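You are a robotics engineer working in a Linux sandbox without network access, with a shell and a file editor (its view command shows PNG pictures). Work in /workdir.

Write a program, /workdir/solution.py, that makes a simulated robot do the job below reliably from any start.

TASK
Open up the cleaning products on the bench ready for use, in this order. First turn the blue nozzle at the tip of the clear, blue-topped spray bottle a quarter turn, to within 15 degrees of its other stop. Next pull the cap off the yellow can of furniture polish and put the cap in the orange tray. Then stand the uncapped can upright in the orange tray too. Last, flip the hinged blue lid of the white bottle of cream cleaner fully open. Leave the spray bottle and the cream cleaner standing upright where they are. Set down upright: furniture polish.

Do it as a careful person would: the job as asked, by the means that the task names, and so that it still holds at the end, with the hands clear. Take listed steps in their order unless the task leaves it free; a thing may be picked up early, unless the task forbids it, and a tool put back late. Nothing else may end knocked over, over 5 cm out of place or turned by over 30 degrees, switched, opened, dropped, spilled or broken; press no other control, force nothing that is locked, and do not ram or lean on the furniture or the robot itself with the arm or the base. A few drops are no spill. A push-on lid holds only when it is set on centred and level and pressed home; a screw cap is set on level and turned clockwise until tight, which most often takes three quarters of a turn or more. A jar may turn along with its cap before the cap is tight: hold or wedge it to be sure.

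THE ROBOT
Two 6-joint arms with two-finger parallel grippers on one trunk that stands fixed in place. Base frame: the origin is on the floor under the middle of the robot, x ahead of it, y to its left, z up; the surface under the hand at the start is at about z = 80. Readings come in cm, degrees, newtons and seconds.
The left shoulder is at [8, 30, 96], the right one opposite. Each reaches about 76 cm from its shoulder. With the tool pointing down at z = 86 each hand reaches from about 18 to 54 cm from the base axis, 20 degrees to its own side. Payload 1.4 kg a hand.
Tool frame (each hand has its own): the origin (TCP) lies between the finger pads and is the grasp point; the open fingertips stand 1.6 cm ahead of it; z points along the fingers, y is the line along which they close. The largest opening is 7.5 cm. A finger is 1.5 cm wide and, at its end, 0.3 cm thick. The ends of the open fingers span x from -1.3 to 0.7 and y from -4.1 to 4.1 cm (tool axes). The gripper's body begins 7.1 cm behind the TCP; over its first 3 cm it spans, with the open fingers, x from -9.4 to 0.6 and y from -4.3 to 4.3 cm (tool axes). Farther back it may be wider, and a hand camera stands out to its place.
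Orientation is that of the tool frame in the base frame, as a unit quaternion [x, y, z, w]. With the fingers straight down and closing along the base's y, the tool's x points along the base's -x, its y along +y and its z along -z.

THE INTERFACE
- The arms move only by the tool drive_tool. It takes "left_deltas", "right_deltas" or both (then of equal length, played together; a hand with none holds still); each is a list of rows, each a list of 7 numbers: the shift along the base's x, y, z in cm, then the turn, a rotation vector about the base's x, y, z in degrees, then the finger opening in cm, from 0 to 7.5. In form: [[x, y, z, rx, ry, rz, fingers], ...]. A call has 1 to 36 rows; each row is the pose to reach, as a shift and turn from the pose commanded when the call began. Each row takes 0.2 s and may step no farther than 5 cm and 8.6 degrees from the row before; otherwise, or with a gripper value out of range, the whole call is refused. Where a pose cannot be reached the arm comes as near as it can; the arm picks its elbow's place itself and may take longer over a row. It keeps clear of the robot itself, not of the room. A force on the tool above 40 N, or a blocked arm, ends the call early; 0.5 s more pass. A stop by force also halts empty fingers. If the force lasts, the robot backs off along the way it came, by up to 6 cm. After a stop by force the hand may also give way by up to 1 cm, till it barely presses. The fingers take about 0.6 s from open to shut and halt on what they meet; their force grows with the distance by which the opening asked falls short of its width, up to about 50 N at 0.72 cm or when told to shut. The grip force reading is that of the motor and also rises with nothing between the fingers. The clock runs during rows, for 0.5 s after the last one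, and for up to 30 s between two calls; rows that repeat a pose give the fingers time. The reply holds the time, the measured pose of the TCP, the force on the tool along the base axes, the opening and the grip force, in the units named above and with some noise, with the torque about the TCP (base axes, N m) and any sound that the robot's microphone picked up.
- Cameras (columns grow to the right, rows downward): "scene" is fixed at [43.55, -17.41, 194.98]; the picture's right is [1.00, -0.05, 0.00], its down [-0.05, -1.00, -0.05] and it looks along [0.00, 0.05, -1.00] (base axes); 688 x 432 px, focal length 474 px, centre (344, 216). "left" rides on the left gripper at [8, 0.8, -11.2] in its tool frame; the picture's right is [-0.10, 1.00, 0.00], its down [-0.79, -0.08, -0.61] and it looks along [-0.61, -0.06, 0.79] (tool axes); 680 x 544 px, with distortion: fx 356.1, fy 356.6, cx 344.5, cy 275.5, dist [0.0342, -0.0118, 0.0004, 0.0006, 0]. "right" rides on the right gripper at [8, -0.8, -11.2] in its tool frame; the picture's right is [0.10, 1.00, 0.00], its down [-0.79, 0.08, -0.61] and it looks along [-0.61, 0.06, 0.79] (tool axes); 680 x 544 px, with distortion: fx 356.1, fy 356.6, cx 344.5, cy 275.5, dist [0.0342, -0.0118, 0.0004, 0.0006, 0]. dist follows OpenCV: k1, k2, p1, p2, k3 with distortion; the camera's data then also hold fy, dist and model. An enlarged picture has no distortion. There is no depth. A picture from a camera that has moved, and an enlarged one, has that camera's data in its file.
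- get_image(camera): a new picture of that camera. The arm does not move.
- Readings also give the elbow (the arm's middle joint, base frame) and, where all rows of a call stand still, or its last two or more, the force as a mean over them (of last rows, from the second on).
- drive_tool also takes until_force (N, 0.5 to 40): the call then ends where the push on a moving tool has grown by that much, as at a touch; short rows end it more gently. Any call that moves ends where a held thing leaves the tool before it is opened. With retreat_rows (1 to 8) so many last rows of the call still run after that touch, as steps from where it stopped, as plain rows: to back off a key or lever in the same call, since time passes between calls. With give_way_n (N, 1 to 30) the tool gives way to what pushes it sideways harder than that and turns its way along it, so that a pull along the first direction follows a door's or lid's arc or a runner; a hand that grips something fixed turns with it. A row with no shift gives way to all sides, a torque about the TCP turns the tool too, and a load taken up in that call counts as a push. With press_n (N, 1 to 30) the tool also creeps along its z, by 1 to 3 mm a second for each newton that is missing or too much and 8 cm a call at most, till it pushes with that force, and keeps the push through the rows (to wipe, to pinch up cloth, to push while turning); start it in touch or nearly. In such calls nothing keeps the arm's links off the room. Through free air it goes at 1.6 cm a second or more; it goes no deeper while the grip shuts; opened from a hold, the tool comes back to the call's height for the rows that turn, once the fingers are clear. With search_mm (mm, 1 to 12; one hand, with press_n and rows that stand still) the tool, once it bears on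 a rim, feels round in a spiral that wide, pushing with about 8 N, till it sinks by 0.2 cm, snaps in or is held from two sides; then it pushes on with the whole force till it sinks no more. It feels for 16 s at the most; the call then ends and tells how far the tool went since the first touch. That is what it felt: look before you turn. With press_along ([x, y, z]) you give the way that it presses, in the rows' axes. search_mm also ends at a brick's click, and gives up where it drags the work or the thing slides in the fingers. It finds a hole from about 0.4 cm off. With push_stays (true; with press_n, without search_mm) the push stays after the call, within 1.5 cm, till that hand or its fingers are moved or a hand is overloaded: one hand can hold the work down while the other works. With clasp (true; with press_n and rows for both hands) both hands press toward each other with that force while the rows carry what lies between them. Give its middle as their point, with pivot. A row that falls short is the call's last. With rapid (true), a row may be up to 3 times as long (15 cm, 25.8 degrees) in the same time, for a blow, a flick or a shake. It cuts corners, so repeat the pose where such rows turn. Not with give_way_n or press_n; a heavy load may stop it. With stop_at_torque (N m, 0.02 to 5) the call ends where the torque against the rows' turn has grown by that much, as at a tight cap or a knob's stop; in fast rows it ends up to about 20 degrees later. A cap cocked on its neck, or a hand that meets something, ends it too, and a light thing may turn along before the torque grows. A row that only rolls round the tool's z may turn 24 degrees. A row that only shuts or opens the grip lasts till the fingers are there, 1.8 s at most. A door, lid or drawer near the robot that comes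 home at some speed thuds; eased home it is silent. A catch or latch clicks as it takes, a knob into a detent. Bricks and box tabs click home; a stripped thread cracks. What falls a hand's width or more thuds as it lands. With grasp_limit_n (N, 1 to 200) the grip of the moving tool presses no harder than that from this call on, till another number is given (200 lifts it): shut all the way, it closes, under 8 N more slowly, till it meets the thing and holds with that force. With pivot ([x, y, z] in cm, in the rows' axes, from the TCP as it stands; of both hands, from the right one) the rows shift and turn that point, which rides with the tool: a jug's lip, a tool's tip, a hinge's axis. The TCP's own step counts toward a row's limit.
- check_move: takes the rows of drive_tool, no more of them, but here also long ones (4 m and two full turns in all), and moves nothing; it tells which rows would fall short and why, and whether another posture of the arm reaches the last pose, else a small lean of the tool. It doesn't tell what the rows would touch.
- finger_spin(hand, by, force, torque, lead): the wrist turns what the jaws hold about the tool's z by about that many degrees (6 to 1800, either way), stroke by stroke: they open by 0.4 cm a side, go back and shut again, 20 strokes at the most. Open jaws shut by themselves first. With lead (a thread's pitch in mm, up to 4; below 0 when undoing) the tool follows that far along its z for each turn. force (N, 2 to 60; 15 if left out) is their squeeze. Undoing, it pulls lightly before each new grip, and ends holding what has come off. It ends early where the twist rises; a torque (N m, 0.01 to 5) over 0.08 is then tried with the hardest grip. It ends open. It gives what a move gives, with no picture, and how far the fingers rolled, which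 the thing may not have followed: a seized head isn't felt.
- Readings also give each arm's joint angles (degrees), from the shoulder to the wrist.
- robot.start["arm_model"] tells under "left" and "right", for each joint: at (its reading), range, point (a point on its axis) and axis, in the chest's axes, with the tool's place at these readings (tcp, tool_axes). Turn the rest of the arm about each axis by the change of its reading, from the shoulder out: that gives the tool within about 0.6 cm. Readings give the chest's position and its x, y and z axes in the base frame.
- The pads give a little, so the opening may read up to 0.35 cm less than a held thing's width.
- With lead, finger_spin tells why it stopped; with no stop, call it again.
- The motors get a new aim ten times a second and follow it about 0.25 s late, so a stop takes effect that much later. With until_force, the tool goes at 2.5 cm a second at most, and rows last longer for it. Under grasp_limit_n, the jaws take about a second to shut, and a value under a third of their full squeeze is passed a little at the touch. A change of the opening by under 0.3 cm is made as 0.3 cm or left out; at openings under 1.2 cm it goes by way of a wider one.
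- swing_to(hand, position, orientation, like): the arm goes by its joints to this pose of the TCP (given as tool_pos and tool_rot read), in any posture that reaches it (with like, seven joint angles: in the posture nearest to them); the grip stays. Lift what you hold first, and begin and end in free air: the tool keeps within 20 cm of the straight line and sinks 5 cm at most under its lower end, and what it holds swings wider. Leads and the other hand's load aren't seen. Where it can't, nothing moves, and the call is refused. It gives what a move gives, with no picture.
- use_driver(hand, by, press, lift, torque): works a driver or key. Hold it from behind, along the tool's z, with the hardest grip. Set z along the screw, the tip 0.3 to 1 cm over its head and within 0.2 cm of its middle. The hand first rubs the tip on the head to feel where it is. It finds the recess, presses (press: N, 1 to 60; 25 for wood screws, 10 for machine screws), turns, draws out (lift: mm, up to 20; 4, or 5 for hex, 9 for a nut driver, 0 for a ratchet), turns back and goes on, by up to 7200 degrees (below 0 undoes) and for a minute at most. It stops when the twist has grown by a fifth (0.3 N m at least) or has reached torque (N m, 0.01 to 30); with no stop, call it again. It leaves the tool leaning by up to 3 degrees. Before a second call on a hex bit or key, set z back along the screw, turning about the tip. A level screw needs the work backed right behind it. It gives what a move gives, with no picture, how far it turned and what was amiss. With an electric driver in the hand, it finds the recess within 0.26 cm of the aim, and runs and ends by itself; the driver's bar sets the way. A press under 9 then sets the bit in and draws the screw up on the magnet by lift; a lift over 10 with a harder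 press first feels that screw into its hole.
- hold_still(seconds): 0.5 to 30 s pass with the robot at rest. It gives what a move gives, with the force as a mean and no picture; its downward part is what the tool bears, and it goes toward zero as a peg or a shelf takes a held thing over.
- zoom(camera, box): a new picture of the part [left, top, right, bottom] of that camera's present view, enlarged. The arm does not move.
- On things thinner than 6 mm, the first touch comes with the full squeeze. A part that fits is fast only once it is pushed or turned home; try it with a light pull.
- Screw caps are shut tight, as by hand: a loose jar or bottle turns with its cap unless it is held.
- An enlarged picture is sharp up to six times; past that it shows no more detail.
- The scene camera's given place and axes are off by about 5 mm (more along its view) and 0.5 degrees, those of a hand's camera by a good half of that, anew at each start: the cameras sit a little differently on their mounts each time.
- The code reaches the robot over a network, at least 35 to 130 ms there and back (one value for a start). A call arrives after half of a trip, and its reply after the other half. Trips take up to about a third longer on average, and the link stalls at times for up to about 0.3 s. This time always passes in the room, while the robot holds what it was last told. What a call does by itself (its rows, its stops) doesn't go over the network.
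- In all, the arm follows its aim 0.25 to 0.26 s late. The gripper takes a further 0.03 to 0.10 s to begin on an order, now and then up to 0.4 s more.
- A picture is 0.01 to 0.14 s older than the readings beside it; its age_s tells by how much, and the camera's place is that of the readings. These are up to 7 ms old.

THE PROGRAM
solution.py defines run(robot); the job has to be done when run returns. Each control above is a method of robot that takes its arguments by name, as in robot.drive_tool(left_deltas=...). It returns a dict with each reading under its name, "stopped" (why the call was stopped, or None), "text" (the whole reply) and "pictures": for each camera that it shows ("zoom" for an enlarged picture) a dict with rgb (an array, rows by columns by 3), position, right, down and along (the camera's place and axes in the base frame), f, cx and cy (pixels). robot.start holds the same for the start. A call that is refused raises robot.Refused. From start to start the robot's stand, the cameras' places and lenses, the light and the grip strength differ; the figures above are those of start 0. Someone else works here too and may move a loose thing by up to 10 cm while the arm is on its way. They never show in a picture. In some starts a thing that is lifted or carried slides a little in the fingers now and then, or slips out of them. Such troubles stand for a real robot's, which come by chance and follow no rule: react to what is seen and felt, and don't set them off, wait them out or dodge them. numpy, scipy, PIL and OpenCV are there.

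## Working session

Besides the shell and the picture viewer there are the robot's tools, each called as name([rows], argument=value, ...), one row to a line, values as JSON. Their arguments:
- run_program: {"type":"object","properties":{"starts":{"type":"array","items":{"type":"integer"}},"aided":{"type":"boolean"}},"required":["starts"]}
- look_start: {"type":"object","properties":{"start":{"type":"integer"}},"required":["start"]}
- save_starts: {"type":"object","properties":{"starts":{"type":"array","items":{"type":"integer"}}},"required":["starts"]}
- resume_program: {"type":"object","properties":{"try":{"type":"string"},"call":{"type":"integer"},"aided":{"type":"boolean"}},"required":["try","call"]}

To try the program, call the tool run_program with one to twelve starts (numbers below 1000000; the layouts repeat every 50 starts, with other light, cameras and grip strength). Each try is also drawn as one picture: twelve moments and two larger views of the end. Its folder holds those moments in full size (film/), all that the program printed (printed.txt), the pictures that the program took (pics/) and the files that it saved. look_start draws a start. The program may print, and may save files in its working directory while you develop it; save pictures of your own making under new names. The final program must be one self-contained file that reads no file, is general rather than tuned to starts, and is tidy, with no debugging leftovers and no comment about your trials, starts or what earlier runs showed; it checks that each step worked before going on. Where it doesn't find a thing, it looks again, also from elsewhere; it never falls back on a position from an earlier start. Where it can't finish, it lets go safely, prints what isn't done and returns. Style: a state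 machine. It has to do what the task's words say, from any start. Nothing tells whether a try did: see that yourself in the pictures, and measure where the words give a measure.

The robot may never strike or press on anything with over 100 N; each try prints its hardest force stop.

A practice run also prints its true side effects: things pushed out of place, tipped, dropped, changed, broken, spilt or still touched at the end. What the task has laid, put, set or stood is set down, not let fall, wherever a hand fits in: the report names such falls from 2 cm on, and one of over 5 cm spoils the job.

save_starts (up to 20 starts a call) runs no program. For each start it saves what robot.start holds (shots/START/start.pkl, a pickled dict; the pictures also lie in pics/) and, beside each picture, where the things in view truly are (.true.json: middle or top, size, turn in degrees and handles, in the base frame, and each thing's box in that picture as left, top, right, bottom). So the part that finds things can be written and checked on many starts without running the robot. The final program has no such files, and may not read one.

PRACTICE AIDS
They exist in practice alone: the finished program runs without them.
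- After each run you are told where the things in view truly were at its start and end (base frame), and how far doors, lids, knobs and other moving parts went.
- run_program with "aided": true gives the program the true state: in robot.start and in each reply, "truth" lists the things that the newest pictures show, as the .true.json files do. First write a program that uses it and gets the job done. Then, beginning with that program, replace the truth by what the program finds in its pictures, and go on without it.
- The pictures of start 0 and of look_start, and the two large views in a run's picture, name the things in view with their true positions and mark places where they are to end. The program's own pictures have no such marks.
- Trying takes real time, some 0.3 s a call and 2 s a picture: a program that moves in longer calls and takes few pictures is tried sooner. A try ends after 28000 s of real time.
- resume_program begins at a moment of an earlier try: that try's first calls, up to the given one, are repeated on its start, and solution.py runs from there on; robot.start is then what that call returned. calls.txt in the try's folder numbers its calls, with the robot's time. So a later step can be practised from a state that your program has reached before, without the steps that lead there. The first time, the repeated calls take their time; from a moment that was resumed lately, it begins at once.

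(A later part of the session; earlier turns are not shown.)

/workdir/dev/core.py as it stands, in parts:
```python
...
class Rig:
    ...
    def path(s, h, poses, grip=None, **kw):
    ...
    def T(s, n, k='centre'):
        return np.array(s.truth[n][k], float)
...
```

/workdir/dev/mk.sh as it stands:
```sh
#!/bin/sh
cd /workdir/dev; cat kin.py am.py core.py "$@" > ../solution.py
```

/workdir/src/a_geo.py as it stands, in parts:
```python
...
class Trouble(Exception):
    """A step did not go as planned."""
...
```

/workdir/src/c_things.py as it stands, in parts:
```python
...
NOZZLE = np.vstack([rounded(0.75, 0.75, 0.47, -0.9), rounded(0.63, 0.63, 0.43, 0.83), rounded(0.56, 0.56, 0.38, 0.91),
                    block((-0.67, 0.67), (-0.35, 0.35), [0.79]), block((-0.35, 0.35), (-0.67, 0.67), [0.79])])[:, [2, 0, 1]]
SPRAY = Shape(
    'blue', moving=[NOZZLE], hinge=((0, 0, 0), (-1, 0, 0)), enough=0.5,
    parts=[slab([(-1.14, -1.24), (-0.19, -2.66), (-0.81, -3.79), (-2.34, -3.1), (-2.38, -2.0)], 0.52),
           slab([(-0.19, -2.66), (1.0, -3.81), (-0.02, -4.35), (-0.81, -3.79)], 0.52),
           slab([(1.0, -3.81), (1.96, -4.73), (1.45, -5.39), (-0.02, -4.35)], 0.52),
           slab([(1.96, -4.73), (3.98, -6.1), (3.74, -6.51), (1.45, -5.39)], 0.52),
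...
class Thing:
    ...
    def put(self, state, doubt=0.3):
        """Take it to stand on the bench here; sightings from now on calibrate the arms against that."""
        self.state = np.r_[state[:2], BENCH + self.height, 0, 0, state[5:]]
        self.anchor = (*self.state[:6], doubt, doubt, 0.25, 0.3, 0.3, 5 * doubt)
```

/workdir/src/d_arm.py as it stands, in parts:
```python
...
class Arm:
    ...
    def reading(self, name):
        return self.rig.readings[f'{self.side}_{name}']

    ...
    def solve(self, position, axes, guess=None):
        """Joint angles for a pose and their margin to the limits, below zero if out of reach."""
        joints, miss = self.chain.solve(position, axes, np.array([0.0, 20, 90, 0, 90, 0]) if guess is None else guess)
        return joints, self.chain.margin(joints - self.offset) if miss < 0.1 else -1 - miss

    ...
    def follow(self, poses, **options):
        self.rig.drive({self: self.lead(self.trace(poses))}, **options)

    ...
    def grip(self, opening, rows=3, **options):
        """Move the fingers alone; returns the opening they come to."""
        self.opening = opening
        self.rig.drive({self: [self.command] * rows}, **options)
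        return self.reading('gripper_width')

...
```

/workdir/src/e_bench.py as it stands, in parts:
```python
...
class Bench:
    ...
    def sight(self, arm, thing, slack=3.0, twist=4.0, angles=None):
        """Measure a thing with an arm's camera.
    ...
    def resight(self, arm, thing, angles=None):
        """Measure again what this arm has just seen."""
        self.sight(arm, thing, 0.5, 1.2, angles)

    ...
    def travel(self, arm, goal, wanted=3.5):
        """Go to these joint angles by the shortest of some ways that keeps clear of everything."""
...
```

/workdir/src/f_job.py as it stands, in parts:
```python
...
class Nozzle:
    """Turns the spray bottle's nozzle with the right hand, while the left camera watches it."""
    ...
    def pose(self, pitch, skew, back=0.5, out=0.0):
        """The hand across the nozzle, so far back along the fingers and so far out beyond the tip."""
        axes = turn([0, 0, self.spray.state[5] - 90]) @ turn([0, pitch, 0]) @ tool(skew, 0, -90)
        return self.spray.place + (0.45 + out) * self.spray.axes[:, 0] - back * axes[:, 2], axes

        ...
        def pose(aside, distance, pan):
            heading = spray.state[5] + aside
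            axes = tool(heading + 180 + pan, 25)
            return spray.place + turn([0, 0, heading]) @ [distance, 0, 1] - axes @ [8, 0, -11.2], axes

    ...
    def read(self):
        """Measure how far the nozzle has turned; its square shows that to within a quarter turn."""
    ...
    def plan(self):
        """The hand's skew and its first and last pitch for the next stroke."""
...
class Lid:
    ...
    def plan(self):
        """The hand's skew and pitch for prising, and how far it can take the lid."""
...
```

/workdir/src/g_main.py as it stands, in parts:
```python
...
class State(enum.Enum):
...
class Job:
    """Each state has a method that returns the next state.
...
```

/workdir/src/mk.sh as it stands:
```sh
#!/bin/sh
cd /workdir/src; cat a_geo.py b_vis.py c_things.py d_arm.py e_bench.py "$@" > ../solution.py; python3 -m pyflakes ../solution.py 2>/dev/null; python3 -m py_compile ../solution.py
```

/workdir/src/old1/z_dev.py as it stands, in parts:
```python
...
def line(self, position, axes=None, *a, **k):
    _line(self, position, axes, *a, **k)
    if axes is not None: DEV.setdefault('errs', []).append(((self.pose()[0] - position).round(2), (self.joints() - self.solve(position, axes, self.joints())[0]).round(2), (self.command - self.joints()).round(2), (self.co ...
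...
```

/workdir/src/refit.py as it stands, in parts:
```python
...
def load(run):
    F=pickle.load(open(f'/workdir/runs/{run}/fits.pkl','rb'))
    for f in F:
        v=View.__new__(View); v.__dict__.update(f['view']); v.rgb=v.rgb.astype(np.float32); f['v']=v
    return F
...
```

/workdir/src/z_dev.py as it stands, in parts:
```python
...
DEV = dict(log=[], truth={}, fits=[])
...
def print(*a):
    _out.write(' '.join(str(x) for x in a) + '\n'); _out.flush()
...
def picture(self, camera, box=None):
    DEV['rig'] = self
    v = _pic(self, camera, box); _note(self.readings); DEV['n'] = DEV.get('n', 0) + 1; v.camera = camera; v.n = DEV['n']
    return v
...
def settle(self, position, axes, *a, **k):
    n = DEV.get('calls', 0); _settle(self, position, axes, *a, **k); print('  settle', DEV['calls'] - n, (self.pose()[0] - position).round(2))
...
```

```bash
cd /workdir/runs; for s in 531 728; do echo == $s; sed -n '/STATE STOW_CAN/,/STATE LID/p' 054_start$s/out.txt | cut -c1-200 | head -60; done; echo == 701; sed -n '/STATE NOZZLE/,/STATE UNCAP/p' 054_start701/out.txt | cut -c1-200 | head -60
```

```text
== 531
STATE STOW_CAN
   T
  sinkage -0.0
  fit47 OPEN_CAN right q 0.63 [52.86 10.36 99.16  0.49  0.06 -0.02  0.  ] d [ 0.16 -0.19 -0.11  0.17  0.3  -0.02  0.  ]
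  check_hold [52.9 10.4 99.2  0.5  0.1  0.   0. ]
   T
  STOPPED stopped in row 8 (right hand): the held thing left the tool; the commanded pose is now the measured one
Could not stand the can upright in the tray: a move was stopped: stopped in row 8 (right hand): the held thing left the tool; the commanded pose is now the measured one.
STATE RECOVER
   T can=[51.7, 10.9, 89.7]/0
STATE SURVEY
   T
  fit48 OPEN_CAN scene q 0.78 [52.5  10.2  98.04 -0.17  0.01  0.    0.  ]
  fit49 OPEN_CAN scene q 0.79 [52.51 10.21 97.98 -0.19 -0.    0.    0.  ]
  fit50 SPRAY scene q 0.94 [ 65.84  -0.36 105.46   0.01  -0.08  90.45  87.49]
  fit51 OPEN_CAN scene q 0.79 [52.51 10.21 97.95 -0.19  0.    0.    0.  ]
  fit52 FLIP_TOP scene q 0.92 [ 62.65 -29.82 100.2   -0.     0.    -1.74  -0.  ]
  fit53 TRAY scene q 0.94 [58.98 29.25 84.23 -0.04 -0.02 -0.27  0.  ]
  fit54 CAP scene q 0.76 [54.42 31.89 81.82  0.68 -1.14  0.    0.  ]
STATE STOW_CAN
   T
  plan_landing (array([51.96046964, 25.28023932, 80.4       ]), np.float64(10.000002031482))
  fit55 OPEN_CAN scene q 0.79 [52.51 10.21 97.96 -0.19 -0.    0.    0.  ]
  fit56 OPEN_CAN scene q 0.79 [52.51 10.2  98.   -0.18  0.02  0.    0.  ]
  fit57 OPEN_CAN left q 0.77 [53.33 10.81 99.67 -0.12  0.72 -0.03  0.  ] d [ 0.81  0.6   0.67 -0.12  0.72 -0.03  0.  ]
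     cal [ 0.2  1.  -1.5  2.9  1.2  0.6] [ 0.8 -0.5] -> [53.14 10.5  99.62 -0.18  0.71  0.11  0.  ]
  settle 1 [0.17 0.22 0.06]
  fit58 OPEN_CAN left q 0.78 [52.83 10.5  99.55 -0.03  0.31  0.02  0.  ] d [-0.32 -0.   -0.07 -0.03  0.31  0.02  0.  ]
     cal [ 0.2  1.1 -1.7  3.   1.2  0.6] [ 0.8 -0.6] -> [52.83 10.46 99.54 -0.01  0.32  0.03  0.  ]
  settle 1 [ 0.09 -0.08  0.17]
  fit59 OPEN_CAN left q 0.77 [52.54 10.32 99.43  0.13  0.07  0.09  0.  ] d [-0.29 -0.13 -0.11  0.13  0.07  0.09  0.  ]
     cal [ 0.2  1.2 -1.9  3.1  1.2  0.7] [ 0.8 -0.5] -> [52.59 10.3  99.43  0.11  0.06 -0.04  0.  ]
  settle 2 [-0.05 -0.05 -0.06]
  sinkage -0.0
  fit60 OPEN_CAN left q 0.68 [52.3  10.13 99.16  0.33 -0.19  0.01  0.  ] d [-0.29 -0.17 -0.27  0.22 -0.25  0.01  0.  ]
  check_hold [52.3 10.1 99.2  0.3 -0.2 -0.   0. ]
   T can=[51.7, 10.8, 89.8]/0
  settle 2 [-0.13 -0.02 -0.31]
  sinkage 0.3
  fit61 OPEN_CAN left q 0.71 [ 52.22  10.08 106.26   0.36  -0.09  -0.     0.  ] d [ 0.03 -0.01 -0.04 -0.11 -0.08 -0.    0.  ]
  check_hold [ 52.2  10.1 106.3   0.4  -0.1   0.    0. ]
   T can=[51.6, 10.9, 96.7]/1
  plan_landing (array([51.96046964, 25.28023932, 80.4       ]), np.float64(9.183648642731036))
  settle 1 [-0.1  -0.12  0.14]
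  sinkage 0.6
  fit62 OPEN_CAN left q 0.71 [ 51.74  25.19 106.21  -0.22  -0.1    0.01   0.  ] d [-0.14  0.    0.07  0.04 -0.25  0.01  0.  ]
  check_hold [ 51.7  25.2 106.2  -0.2  -0.1   0.    0. ]
   T can=[50.9, 25.7, 96.4]/0
  settle 1 [-0.11 -0.01 -0.3 ]
  sinkage 0.9
  fit63 OPEN_CAN left q 0.71 [51.84 25.19 99.87 -0.07 -0.06 -0.01  0.  ] d [-0.01 -0.08  0.17 -0.15 -0.13 -0.01  0.  ]
  check_hold [51.8 25.2 99.9 -0.1 -0.1 -0.   0. ]
   T can=[51.0, 25.7, 90.3]/0
  release 
   T can=[51.4, 25.8, 90.1]/0
  fit64 OPEN_CAN left q 0.81 [ 52.6   25.37 100.     0.25  -0.4    0.04   0.  ] d [ 0.56  0.05  0.37  0.04 -0.06  0.04  0.  ]
STATE SURVEY
   T
  fit65 SPRAY scene q 0.94 [ 65.84  -0.36 105.46   0.01  -0.08  90.45  87.49]
  fit66 OPEN_CAN scene q 0.69 [52.21 25.09 98.83  0.19 -0.44  0.    0.  ]
== 728
STATE STOW_CAN
   T
  sinkage 0.2
  fit44 OPEN_CAN right q 0.69 [52.7   5.14 99.26 -0.04  0.23 -0.04  0.  ] d [-0.12  0.04 -0.14 -0.21  0.04 -0.04  0.  ]
  check_hold [52.7  5.1 99.3 -0.   0.2 -0.   0. ]
   T
  STOPPED stopped in row 8 (right hand): the held thing left the tool; the commanded pose is now the measured one
Could not stand the can upright in the tray: a move was stopped: stopped in row 8 (right hand): the held thing left the tool; the commanded pose is now the measured one.
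STATE RECOVER
   T can=[51.4, 6.1, 89.7]/0
STATE SURVEY
   T
  fit45 SPRAY scene q 0.90 [ 65.91  -5.21 106.06  -0.02  -0.05  92.24  84.67]
  fit46 OPEN_CAN scene q 0.78 [52.01  5.   99.27 -0.33 -0.09  0.    0.  ]
  fit47 FLIP_TOP scene q 0.88 [ 63.16 -35.05 100.98  -0.01   0.    -0.71   0.  ]
  fit48 TRAY scene q 0.98 [58.79 23.91 84.78 -0.14 -0.16  0.38  0.  ]
  fit49 CAP scene q 0.94 [53.12 26.53 82.    0.06 -1.27 -0.    0.  ]
STATE STOW_CAN
   T
  plan_landing (array([52.81997981, 18.87357093, 80.4       ]), np.float64(1.61741318879727e-06))
  fit50 OPEN_CAN left q 0.78 [53.15  5.26 99.31 -0.83  0.57  0.03  0.  ] d [ 1.14  0.25  0.31 -0.83  0.57  0.03  0.  ]
     cal [-0.6  0.3 -0.5  1.2  0.2 -0.6] [ 0.4 -1.2] -> [52.87  5.11 99.24 -0.54  0.61  0.21  0.  ]
  settle 1 [-0.   -0.06  0.23]
  fit51 OPEN_CAN left q 0.77 [52.7   5.25 99.27 -0.47  0.36 -0.02  0.  ] d [-0.17  0.14  0.03 -0.47  0.36 -0.02  0.  ]
     cal [-0.7  0.3 -0.5  1.2  0.2 -0.7] [ 0.4 -1.3] -> [52.67  5.22 99.25 -0.35  0.39  0.07  0.  ]
  settle 1 [-0.01  0.15  0.18]
  fit52 OPEN_CAN left q 0.78 [52.53  5.18 99.25 -0.37  0.27  0.09  0.  ] d [-0.14 -0.03 -0.01 -0.37  0.27  0.09  0.  ]
     cal [-0.8  0.3 -0.6  1.3  0.2 -0.7] [ 0.4 -1.4] -> [52.55  5.16 99.24 -0.31  0.28  0.    0.  ]
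  settle 2 [ 0.08 -0.12  0.07]
  sinkage 0.1
  fit53 OPEN_CAN left q 0.60 [52.34  4.98 99.23 -0.25  0.29  0.02  0.  ] d [-0.2  -0.18 -0.01  0.07  0.01  0.02  0.  ]
  check_hold [52.3  5.  99.2 -0.2  0.3  0.   0. ]
   T can=[51.4, 5.9, 89.8]/0
  settle 2 [-0.05  0.13 -0.3 ]
  sinkage 0.3
  fit54 OPEN_CAN left q 0.62 [ 52.26   5.2  106.26  -0.9   -0.23   0.03   0.  ] d [ 0.02 -0.01 -0.06  0.05 -0.1   0.03  0.  ]
  check_hold [ 52.3   5.2 106.3  -0.9  -0.2   0.    0. ]
   T can=[51.5, 6.1, 96.6]/1
  plan_landing (array([52.81997981, 18.87357093, 80.4       ]), np.float64(1.18828113318455))
  fit55 CAP scene q 0.40 [52.86 26.33 82.79 -0.63 -0.88 -0.    0.  ]
  fit56 CAP scene q 0.32 [ 52.62  26.47  82.75 -90.41   0.7    0.     0.  ]
  fit57 CAP scene q 0.27 [49.83 27.9  87.1  30.04  0.27 -0.    0.  ]
  fit58 CAP scene q 0.41 [56.79 21.08 87.18  1.01 62.46  0.    0.  ]
  fit59 CAP scene q 0.20 [52.41 28.7  82.6   0.9   0.28  0.    0.  ]
  fit60 CAP scene q 0.36 [ 57.7   20.1   82.68 -20.76  81.52  -0.     0.  ]
  fit61 CAP scene q 0.33 [57.11 21.2  82.47  0.05 -3.85  0.    0.  ]
  settle 1 [-0.02  0.01 -0.26]
  sinkage 0.3
  fit62 OPEN_CAN left q 0.59 [ 52.62  18.95 105.94  -0.55   1.61   0.01   0.  ] d [-0.22  0.09 -0.4  -0.75  1.32  0.01  0.  ]
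  check_hold [ 52.6  19.  105.9  -0.5   1.6  -0.    0. ]
   T can=[51.6, 19.7, 96.6]/3
  settle 1 [ 0.23 -0.02  0.06]
  sinkage 0.2
  fit63 OPEN_CAN left q 0.59 [ 53.12  18.88 101.08  -0.19   0.43   0.01   0.  ] d [ 0.07 -0.    0.11 -0.02  0.44  0.01  0.  ]
  check_hold [ 53.1  18.9 101.1  -0.2   0.4   0.    0. ]
   T can=[52.3, 19.8, 91.7]/1
  release 
   T can=[52.3, 19.7, 90.1]/0
  fit64 OPEN_CAN left q 0.77 [53.5  18.79 99.69 -0.22 -1.08  0.03  0.  ] d [ 0.65 -0.24  0.32  0.11  0.11  0.03  0.  ]
STATE SURVEY
== 701
STATE NOZZLE
   T
  fit5 SPRAY left q 0.97 [ 64.66 -10.09 107.61  -0.94  -3.46  88.27  -0.  ] d [-1.    0.06  1.21 -0.94 -3.46 -2.53 -0.  ]
     cal [-0.1  0.1  0.2  1.4  1.5  2. ] [ 0.6 -0.7] -> [ 65.6  -10.09 106.35  -0.36  -0.37  90.37  -0.  ]
   T
  read 0.5(0.0)
  plan [22 42 14]
  fit7 SPRAY right q 0.89 [ 64.99  -8.91 107.95  -0.04  -2.61  91.65   0.48] d [-0.61  1.18  1.6  -0.04 -2.61  1.28 -0.  ]
     cal [-1.   0.7  0.3  1.  -0.3  0.8] [ 0.5 -0.2] -> [ 65.61 -10.14 106.38  -0.01  -0.46  90.5    0.48]
  plan [22 42 14]
  settle 1 [-0.01  0.13  0.18]
  fit8 SPRAY right q 0.97 [ 65.78 -10.47 106.22   0.16  -0.2   90.24   0.48] d [ 0.17 -0.33 -0.15  0.16 -0.2  -0.26 -0.  ]
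     cal [-0.5  0.   0.7  1.4  0.3  1.2] [ 0.8 -0.2] -> [ 65.67 -10.29 106.36  -0.02  -0.04  90.08   0.48]
  settle 1 [-0.16 -0.2  -0.11]
  fit9 SPRAY right q 0.97 [ 65.63 -10.34 106.38   0.07  -0.09  90.21   0.48] d [-0.05 -0.05  0.02  0.07 -0.09  0.13 -0.  ]
     cal [-0.1 -0.   0.8  1.3  1.   1.5] [ 0.9 -0.2] -> [ 65.61 -10.24 106.39  -0.05  -0.1   89.88   0.48]
  settle 2 [ 0.04 -0.06 -0.07]
  fit10 SPRAY left q 0.64 [ 65.15 -11.   105.9   -2.03   3.68  99.27  28.48] d [-0.46 -0.76 -0.5  -2.03  3.68  9.39  0.  ]
     cal [ 0.2 -0.3  0.1  1.8  2.1  1.5] [ 0.8 -0.6] -> [ 65.16 -10.97 106.05  -1.51   3.18  99.21  28.48]
   T noz=[63.7, -9.0, 106.4]/29.4 spr=[64.9, -14.2, 90.7]/0
Could not turn the spray bottle's nozzle: the nozzle is not to be made out.
STATE RECOVER
   T
STATE SURVEY
   T
  fit12 SPRAY scene q 0.63 [ 65.13  -9.42 106.1   -1.51   3.14 103.85  28.48]
  fit13 CAPPED_CAN scene q 0.78 [52.45  0.45 99.7  -0.32  0.1  -0.    0.  ]
  fit14 FLIP_TOP scene q 0.89 [ 62.67 -39.67 102.25  -0.     0.01  -0.8    0.  ]
  fit15 TRAY scene q 0.99 [58.22 19.39 86.33 -0.09 -0.11  0.41  0.  ]
STATE NOZZLE
   T
  fit16 SPRAY left q 0.91 [ 64.21  -9.3  106.66   0.22  -1.22 103.9   28.48] d [-0.93  0.12  0.26  0.22 -1.22  0.05 -0.  ]
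     cal [-0.  -0.1 -0.2  2.4  1.7  1.5] [ 1.3 -0.7] -> [ 64.63  -9.34 106.54   0.14  -0.73 103.83  28.48]
   T
  read 29.8(29.4)
  plan [22 46  2]
  fit18 SPRAY right q 0.96 [ 64.09  -9.24 106.46  -0.21  -0.31 103.56  29.75] d [-0.54  0.1  -0.08 -0.21 -0.31 -0.27  0.  ]
     cal [0.1 0.2 0.3 1.6 1.3 1.8] [ 1.3 -0.5] -> [ 64.6   -9.33 106.46  -0.16  -0.11 103.36  29.75]
  plan [22 46  2]
  settle 2 [ 0.09 -0.13 -0.25]
  fit19 SPRAY right q 0.95 [ 64.65  -9.46 106.28  -0.13  -0.16 103.53  29.75] d [ 0.05 -0.13 -0.17 -0.13 -0.16  0.17  0.  ]
     cal [ 0.1 -0.1  0.7  1.6  1.3  1.8] [ 1.5 -0.4] -> [ 64.67  -9.42 106.34  -0.08  -0.14 103.52  29.75]
  settle 2 [0.16 0.05 0.19]
  fit20 SPRAY right q 0.96 [ 64.62  -9.29 106.37  -0.03  -0.11 103.66  29.75] d [-0.05  0.13  0.02 -0.03 -0.11  0.14  0.  ]
     cal [-0.1 -0.2  0.8  1.6  1.1  1.7] [ 1.5 -0.3] -> [ 64.64  -9.31 106.38   0.02  -0.09 103.7   29.75]
  settle 2 [ 0.03  0.03 -0.  ]
  fit21 SPRAY left q 0.91 [ 64.78  -9.3  106.52   0.11  -0.75 102.8   73.75] d [ 0.15  0.01  0.12  0.11 -0.75 -0.9   0.  ]
     cal [-0.1 -0.2 -0.1  2.5  1.7  1.6] [ 1.3 -0.8] -> [ 64.78  -9.31 106.48   0.06  -0.53 102.81  73.75]
   T noz=[63.8, -8.9, 106.4]/73.9 spr=[64.9, -14.1, 90.7]/0
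  read 74.5(73.9)
  plan [15.  30.  16.5]
  fit23 SPRAY right q 0.94 [ 64.73  -9.3  106.52  -0.12   0.15 102.22  74.46] d [-0.06  0.01  0.04 -0.12  0.15 -0.58 -0.  ]
     cal [-0.  -0.2  0.9  1.5  1.1  1.7] [ 1.5 -0.3] -> [ 64.72  -9.3  106.49  -0.11   0.16 102.24  74.46]
  plan [15.  30.  16.5]
  settle 2 [-0.02 -0.   -0.09]
  fit24 SPRAY right q 0.97 [ 64.83  -9.56 106.38  -0.04   0.01 102.21  74.46] d [ 0.11 -0.25 -0.11 -0.04  0.01 -0.02 -0.  ]
     cal [ 0.1 -0.2  0.9  1.5  1.3  1.8] [ 1.5 -0.4] -> [ 64.83  -9.56 106.39  -0.03   0.01 102.15  74.46]
  settle 1 [-0.    0.05  0.28]
  fit25 SPRAY right q 0.95 [ 64.69  -9.38 106.42   0.01  -0.04 102.48  74.46] d [-0.14  0.18  0.03  0.01 -0.04  0.33 -0.  ]
     cal [-0.  -0.2  0.9  1.6  1.2  1.8] [ 1.5 -0.3] -> [ 64.69  -9.38 106.42   0.    -0.03 102.53  74.46]
```

```bash
cd /workdir/runs; python3 - <<'E'
import glob,re
rows=[]
for d in sorted(glob.glob('0[345]*_start*')):
    try: L=open(d+'/out.txt').read()
    except: continue
    if 'STATE NOZZLE' not in L or 'STATE UNCAP' not in L: continue
    seg=L[L.index('STATE NOZZLE'):L.index('STATE UNCAP')]
    ys=[]; last=None
    for l in seg.split('\n'):
        m=re.match(r'\s+fit\d+ SPRAY (left) q \S+ \[(.*?)\]',l)
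        if m: ys.append(float(m[2].split()[5]))
    reads=re.findall(r'read (\S+)',seg)
    plans=re.findall(r'plan \[(.*?)\]',seg)[1::2]
    if ys: rows.append((max(abs(y-ys[0]) for y in ys),d,[round(y-ys[0]) for y in ys[1:]],reads[-1:],[' '.join('%.0f'%float(x) for x in p.split()) for p in plans]))
rows.sort(reverse=True)
print(len(rows))
for r in rows[:25]: print('%.0f'%r[0],*r[1:])
E
```

```text
58
16 054_start701 [11, 16, 15, 15] ['86.9(86.8)'] ['22 42 14', '22 46 2', '15 30 16']
11 044_start1631 [6, 3, 11, 10] ['89.8(90.0)'] ['22 34 2', '22 38 -8', '22 34 17', '15 34 17']
8 054_start700 [0, -4, -5, -8] ['90.3(90.0)'] ['22 50 14', '22 50 14', '15 34 19', '15 38 21']
8 044_start2054 [-2, -8] ['84.5(82.5)'] ['22 46 14', '22 46 2']
6 044_start1419 [-3, -6, -6] ['86.0(84.9)'] ['22 50 14', '22 50 6', '15 26 21']
5 037_start529 [1, -5] ['85.3(83.6)'] ['22 50 4']
5 041_start657 [2, 5, 3] ['90.0(90.0)'] ['22 54 14', '22 54 14', '15 34 21']
5 036_start409 [-1, -3, -3, -5] ['89.9(90.0)'] ['22 50 14', '15 38 20']
5 041_start612 [5, 5] ['84.0(84.7)'] ['22 54 14', '22 54 10']
5 033_start103 [-1, -5, -4, -4] ['90.8'] ['22 38 14', '22 30 15']
4 037_start523 [4, 4, 4] ['83.6(83.7)'] ['22 38 -2']
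4 054_start709 [1, 4, 4] ['88.6(88.5)'] ['22 50 14', '22 54 8', '15 26 19']
4 034_start381 [1, -2, -4, -4] ['86.2(84.4)'] ['22 34 14', '22 30 19']
4 044_start1949 [1, 4] ['84.4(84.3)'] ['22 50 6', '22 50 6']
4 037_start552 [0, 4, 2] ['89.8(89.9)'] ['22 54 14']
4 044_start1101 [0, -4] ['87.5(86.4)'] ['22 42 -2', '22 42 -2']
3 044_start1843 [3, 3, 3, 3] ['90.1(90.0)'] ['22 46 14', '22 46 2', '15 26 18', '15 38 20']
3 041_start642 [2, 1, 3, 3] ['90.5(90.0)'] ['22 38 10', '22 38 -2', '22 34 15', '22 30 15']
3 038_start531 [3, 2, 1, 2] ['85.5(87.4)'] ['22 34 -2', '15 26 18']
3 044_start2160 [0, -1, -3] ['85.1(84.9)'] ['22 50 14', '22 50 14', '15 34 19']
3 054_start727 [-1, -2, -3, -3, 0] ['82.5(79.8)'] ['22 34 -2', '22 30 14', '22 30 14', '22 30 14', '22 22 16']
3 041_start630 [0, -2, -3] ['83.0(80.8)'] ['22 42 14', '22 42 14', '22 38 14']
3 041_start636 [3, 0, 0] ['85.1(86.0)'] ['22 46 14', '22 50 6', '15 30 20']
3 037_start517 [-1, -2, -3] ['90.0(89.6)'] ['22 54 14']
3 054_start704 [1, -2, -2, -3] ['90.0(90.0)'] ['22 46 14', '22 46 14', '15 38 18', '15 38 21']
```

```bash
cd /workdir/src; cat > z_noz1.py <<'E'

# dev only: log the bottle through a stroke
def peek(label, arm, want=None):
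    DEV['rig'].picture('left'); T = DEV['truth']
    n, h = T.get('blue nozzle', {}), T.get('spray head', {})
    print('PEEK', label, n.get('centre'), n.get('now'), h.get('centre'), {k: v for k, v in h.items() if k in ('turn', 'tilt', 'turned', 'yaw')}, 'err', None if want is None else (arm.pose()[0] - want[0]).round(2), 'w', arm.reading('gripper_width'))
def stroke(self):
    bench, arm, spray = self.bench, self.arm, self.spray
    skew, first, last = self.plan()
    arm.grip(3.0, rows=1)
    bench.travel(arm, arm.solve(*self.pose((first + last) / 2, skew, 11, 1))[0])
    bench.sight(arm, spray)
    skew, first, last = self.plan()
    for back in (8, 3.8):
        arm.settle(*self.pose(first, skew, back), within=0.3)
        bench.resight(arm, spray)
    arm.settle(*self.pose(first, skew), step=1)
    peek('before', arm, self.pose(first, skew))
    if not 0.9 < arm.grip(0, grasp_limit_n=20) < 1.9:
        raise Trouble('the fingers missed the nozzle')
    peek('gripped', arm, self.pose(first, skew))
    for part in np.array_split(np.linspace(first, last, 16)[1:], 3):
        arm.follow([self.pose(pitch, skew) for pitch in part])
        peek('pitch %.0f' % part[-1], arm, self.pose(part[-1], skew))
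    arm.grip(3.0, rows=5)
    peek('opened', arm, self.pose(last, skew))
    for back in (1.5, 9):
        arm.line(*self.pose(last, skew, back, 2), step=1)
        peek('back', arm, self.pose(last, skew, back, 2))
    spray.put(np.r_[spray.state[:6], self.angle + first - last], doubt=1.5)
Nozzle.stroke = stroke
Job.uncap = lambda self: State.END
E
./mk.sh f_job.py g_main.py z_dev.py z_noz1.py; python3 - <<'E'
import json
d=json.load(open('/workdir/shots/1/pics/000_scene.true.json')) if __import__('os').path.exists('/workdir/shots/1/pics/000_scene.true.json') else None
print([t for t in (d if isinstance(d,list) else d.get('things',d)) if 'spray' in t['name']] if d else __import__('os').listdir('/workdir/shots/1'))
E
```

```text
[{'name': 'blue-topped spray bottle', 'centre': [65.0, -15.0, 90.7], 'size': [7.9, 7.9, 21.4], 'yaw': -90.0, 'tilt': 0, 'foot_top_z': [80.0, 101.4], 'box': [343, 140, 384, 190]}, {'name': 'spray head', 'centre': [65.0, -14.8, 94.1], 'size': [8.5, 3.4, 26.3], 'yaw': -90.0, 'tilt': 0, 'foot_top_z': [81.0, 107.2], 'box': [339, 124, 390, 167]}]
```

run_program(starts=[701,1631,700], aided=true)

```text
start 701: the program ran to its end; ended at 156 s after 153 calls; force stops 0; side effects: none; picture: runs/055_start701/film.png
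truly, at the start (base frame, cm): blue nozzle middle [65.0, -9.6, 106.4], turned to 0.0 degrees (shut 0.0, open 90.0); furniture polish can middle [52.0, 1.0, 89.7], turned -90.0 degrees; tray top [58.0, 20.0, 80.4], turned 0.0 degrees; cream cleaner flip lid middle [62.0, -39.0, 101.0], turned to -0.0 degrees (shut 0.0, open 150.0); plastic tray middle [58.0, 20.0, 82.6], turned 0.0 degrees; cream cleaner middle [62.0, -39.0, 90.3], turned -90.0 degrees; checked cloth middle [63.4, 21.0, 80.7], its own corners [[69.6, 27.7, 80.9], [69.2, 28.0, 81.0], [69.4, 26.2, 81.3], [68.9, 26.1, 81.3]], 26% lying open; blue-topped spray bottle middle [65.0, -15.0, 90.7], turned -90.0 degrees; lid middle [52.0, 1.0, 99.0], turned -90.0 degrees; spray head middle [65.0, -14.8, 94.1], turned -90.0 degrees; blue trigger middle [65.0, -9.5, 102.8], turned to -0.0 degrees (shut 0.0, open 30.0); top drawer middle [69.0, 37.0, 68.6], slid to 0.0 (shut 0.0, open 47.5); second drawer middle [69.0, 37.0, 56.4], slid to 0.0 (shut 0.0, open 47.5)
truly, at the end (base frame, cm): blue nozzle middle [65.2, -9.1, 106.4], turned to 88.9 degrees (shut 0.0, open 90.0); furniture polish can middle [52.0, 1.0, 89.7], turned -90.0 degrees; tray top [58.0, 20.0, 80.4], turned 0.0 degrees; cream cleaner flip lid middle [62.0, -39.0, 101.0], turned to -0.0 degrees (shut 0.0, open 150.0); cream cleaner middle [62.0, -39.0, 90.3], turned -90.0 degrees; spray head middle [65.0, -14.2, 94.1], turned -92.0 degrees
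truly, parts that move: blue nozzle turns from 0 (shut) to 90 (open) degrees: 0 at the start, 0 to 88.9 on the way, 88.9 at the end; cream cleaner flip lid turns from 0 (shut) to 150 (open) degrees: -0 at the start, -0 to -0 on the way, -0 at the end; blue trigger turns from 0 (shut) to 30 (open) degrees: -0 at the start, -0 to -0 on the way, -0 at the end; top drawer slides from 0 (shut) to 475 (open) mm: 0 at the start, 0 to 0 on the way, 0 at the end; second drawer slides from 0 (shut) to 475 (open) mm: 0 at the start, 0 to 0 on the way, 0 at the end

start 1631: the program ran to its end; ended at 172 s after 187 calls; force stops 0; side effects: none; picture: runs/055_start1631/film.png
truly, at the start (base frame, cm): blue nozzle middle [65.0, 0.4, 106.4], turned to 0.0 degrees (shut 0.0, open 90.0); furniture polish can middle [52.0, 11.0, 89.7], turned -90.0 degrees; tray top [58.0, 30.0, 80.4], turned 0.0 degrees; cream cleaner flip lid middle [62.0, -29.0, 101.0], turned to -0.0 degrees (shut 0.0, open 150.0); plastic tray middle [58.0, 30.0, 82.6], turned 0.0 degrees; cream cleaner middle [62.0, -29.0, 90.3], turned -90.0 degrees; lid middle [52.0, 11.0, 99.0], turned -90.0 degrees; checked cloth middle [63.4, 31.0, 80.7], its own corners [[69.6, 37.7, 80.9], [69.2, 38.0, 81.0], [69.4, 36.2, 81.3], [68.9, 36.1, 81.3]], 26% lying open; blue-topped spray bottle middle [65.0, -5.0, 90.7], turned -90.0 degrees; top drawer middle [69.0, 47.0, 68.6], slid to 0.0 (shut 0.0, open 47.5); spray head middle [65.0, -4.8, 94.1], turned -90.0 degrees; blue trigger middle [65.0, 0.5, 102.8], turned to -0.0 degrees (shut 0.0, open 30.0)
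truly, at the end (base frame, cm): blue nozzle middle [64.6, 0.5, 106.4], turned to 78.1 degrees (shut 0.0, open 90.0); furniture polish can middle [52.0, 11.0, 89.7], turned -90.0 degrees; tray top [58.0, 30.0, 80.4], turned 0.0 degrees; cream cleaner flip lid middle [62.0, -29.0, 101.0], turned to -0.0 degrees (shut 0.0, open 150.0); cream cleaner middle [62.0, -29.0, 90.3], turned -90.0 degrees; plastic tray middle [58.0, 30.0, 82.6], turned 0.0 degrees
truly, parts that move: blue nozzle turns from 0 (shut) to 90 (open) degrees: 0 at the start, 0 to 79.5 on the way, 78.1 at the end; cream cleaner flip lid turns from 0 (shut) to 150 (open) degrees: -0 at the start, -0 to -0 on the way, -0 at the end; top drawer slides from 0 (shut) to 475 (open) mm: 0 at the start, 0 to 0 on the way, 0 at the end; blue trigger turns from 0 (shut) to 30 (open) degrees: -0 at the start, -0 to -0 on the way, -0 at the end

start 700: the program ran to its end; ended at 121 s after 124 calls; force stops 0; side effects: none; picture: runs/055_start700/film.png
truly, at the start (base frame, cm): blue nozzle middle [60.0, -9.6, 106.4], turned to 0.0 degrees (shut 0.0, open 90.0); furniture polish can middle [47.0, 1.0, 89.7], turned -90.0 degrees; tray top [53.0, 20.0, 80.4], turned 0.0 degrees; cream cleaner flip lid middle [57.0, -39.0, 101.0], turned to -0.0 degrees (shut 0.0, open 150.0); plastic tray middle [53.0, 20.0, 82.6], turned 0.0 degrees; cream cleaner middle [57.0, -39.0, 90.3], turned -90.0 degrees; checked cloth middle [58.4, 21.0, 80.7], its own corners [[64.6, 27.7, 80.9], [64.2, 28.0, 81.0], [64.4, 26.2, 81.3], [63.9, 26.1, 81.3]], 26% lying open; blue-topped spray bottle middle [60.0, -15.0, 90.7], turned -90.0 degrees; spray head middle [60.0, -14.8, 94.1], turned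 -90.0 degrees; lid middle [47.0, 1.0, 99.0], turned -90.0 degrees; blue trigger middle [60.0, -9.5, 102.8], turned to -0.0 degrees (shut 0.0, open 30.0); top drawer middle [64.0, 37.0, 68.6], slid to 0.0 (shut 0.0, open 47.5); second drawer middle [64.0, 37.0, 56.4], slid to 0.0 (shut 0.0, open 47.5); sponge middle [84.0, -31.0, 81.6]
truly, at the end (base frame, cm): blue nozzle middle [60.7, -9.3, 106.4], turned to 86.1 degrees (shut 0.0, open 90.0); furniture polish can middle [47.0, 1.0, 89.7], turned -90.0 degrees; tray top [53.0, 20.0, 80.4], turned 0.0 degrees; cream cleaner flip lid middle [57.0, -39.0, 101.0], turned to -0.0 degrees (shut 0.0, open 150.0); cream cleaner middle [57.0, -39.0, 90.3], turned -90.0 degrees; spray head middle [60.2, -14.4, 94.1], turned -96.0 degrees; blue trigger middle [60.7, -9.2, 102.8], turned to -0.0 degrees (shut 0.0, open 30.0); blue-topped spray bottle middle [60.1, -14.6, 90.7], turned -96.0 degrees
truly, parts that move: blue nozzle turns from 0 (shut) to 90 (open) degrees: 0 at the start, 0 to 86.1 on the way, 86.1 at the end; cream cleaner flip lid turns from 0 (shut) to 150 (open) degrees: -0 at the start, -0 to -0 on the way, -0 at the end; blue trigger turns from 0 (shut) to 30 (open) degrees: -0 at the start, -0 to -0 on the way, -0 at the end; top drawer slides from 0 (shut) to 475 (open) mm: 0 at the start, 0 to 0 on the way, 0 at the end; second drawer slides from 0 (shut) to 475 (open) mm: 0 at the start, 0 to 0 on the way, 0 at the end
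```

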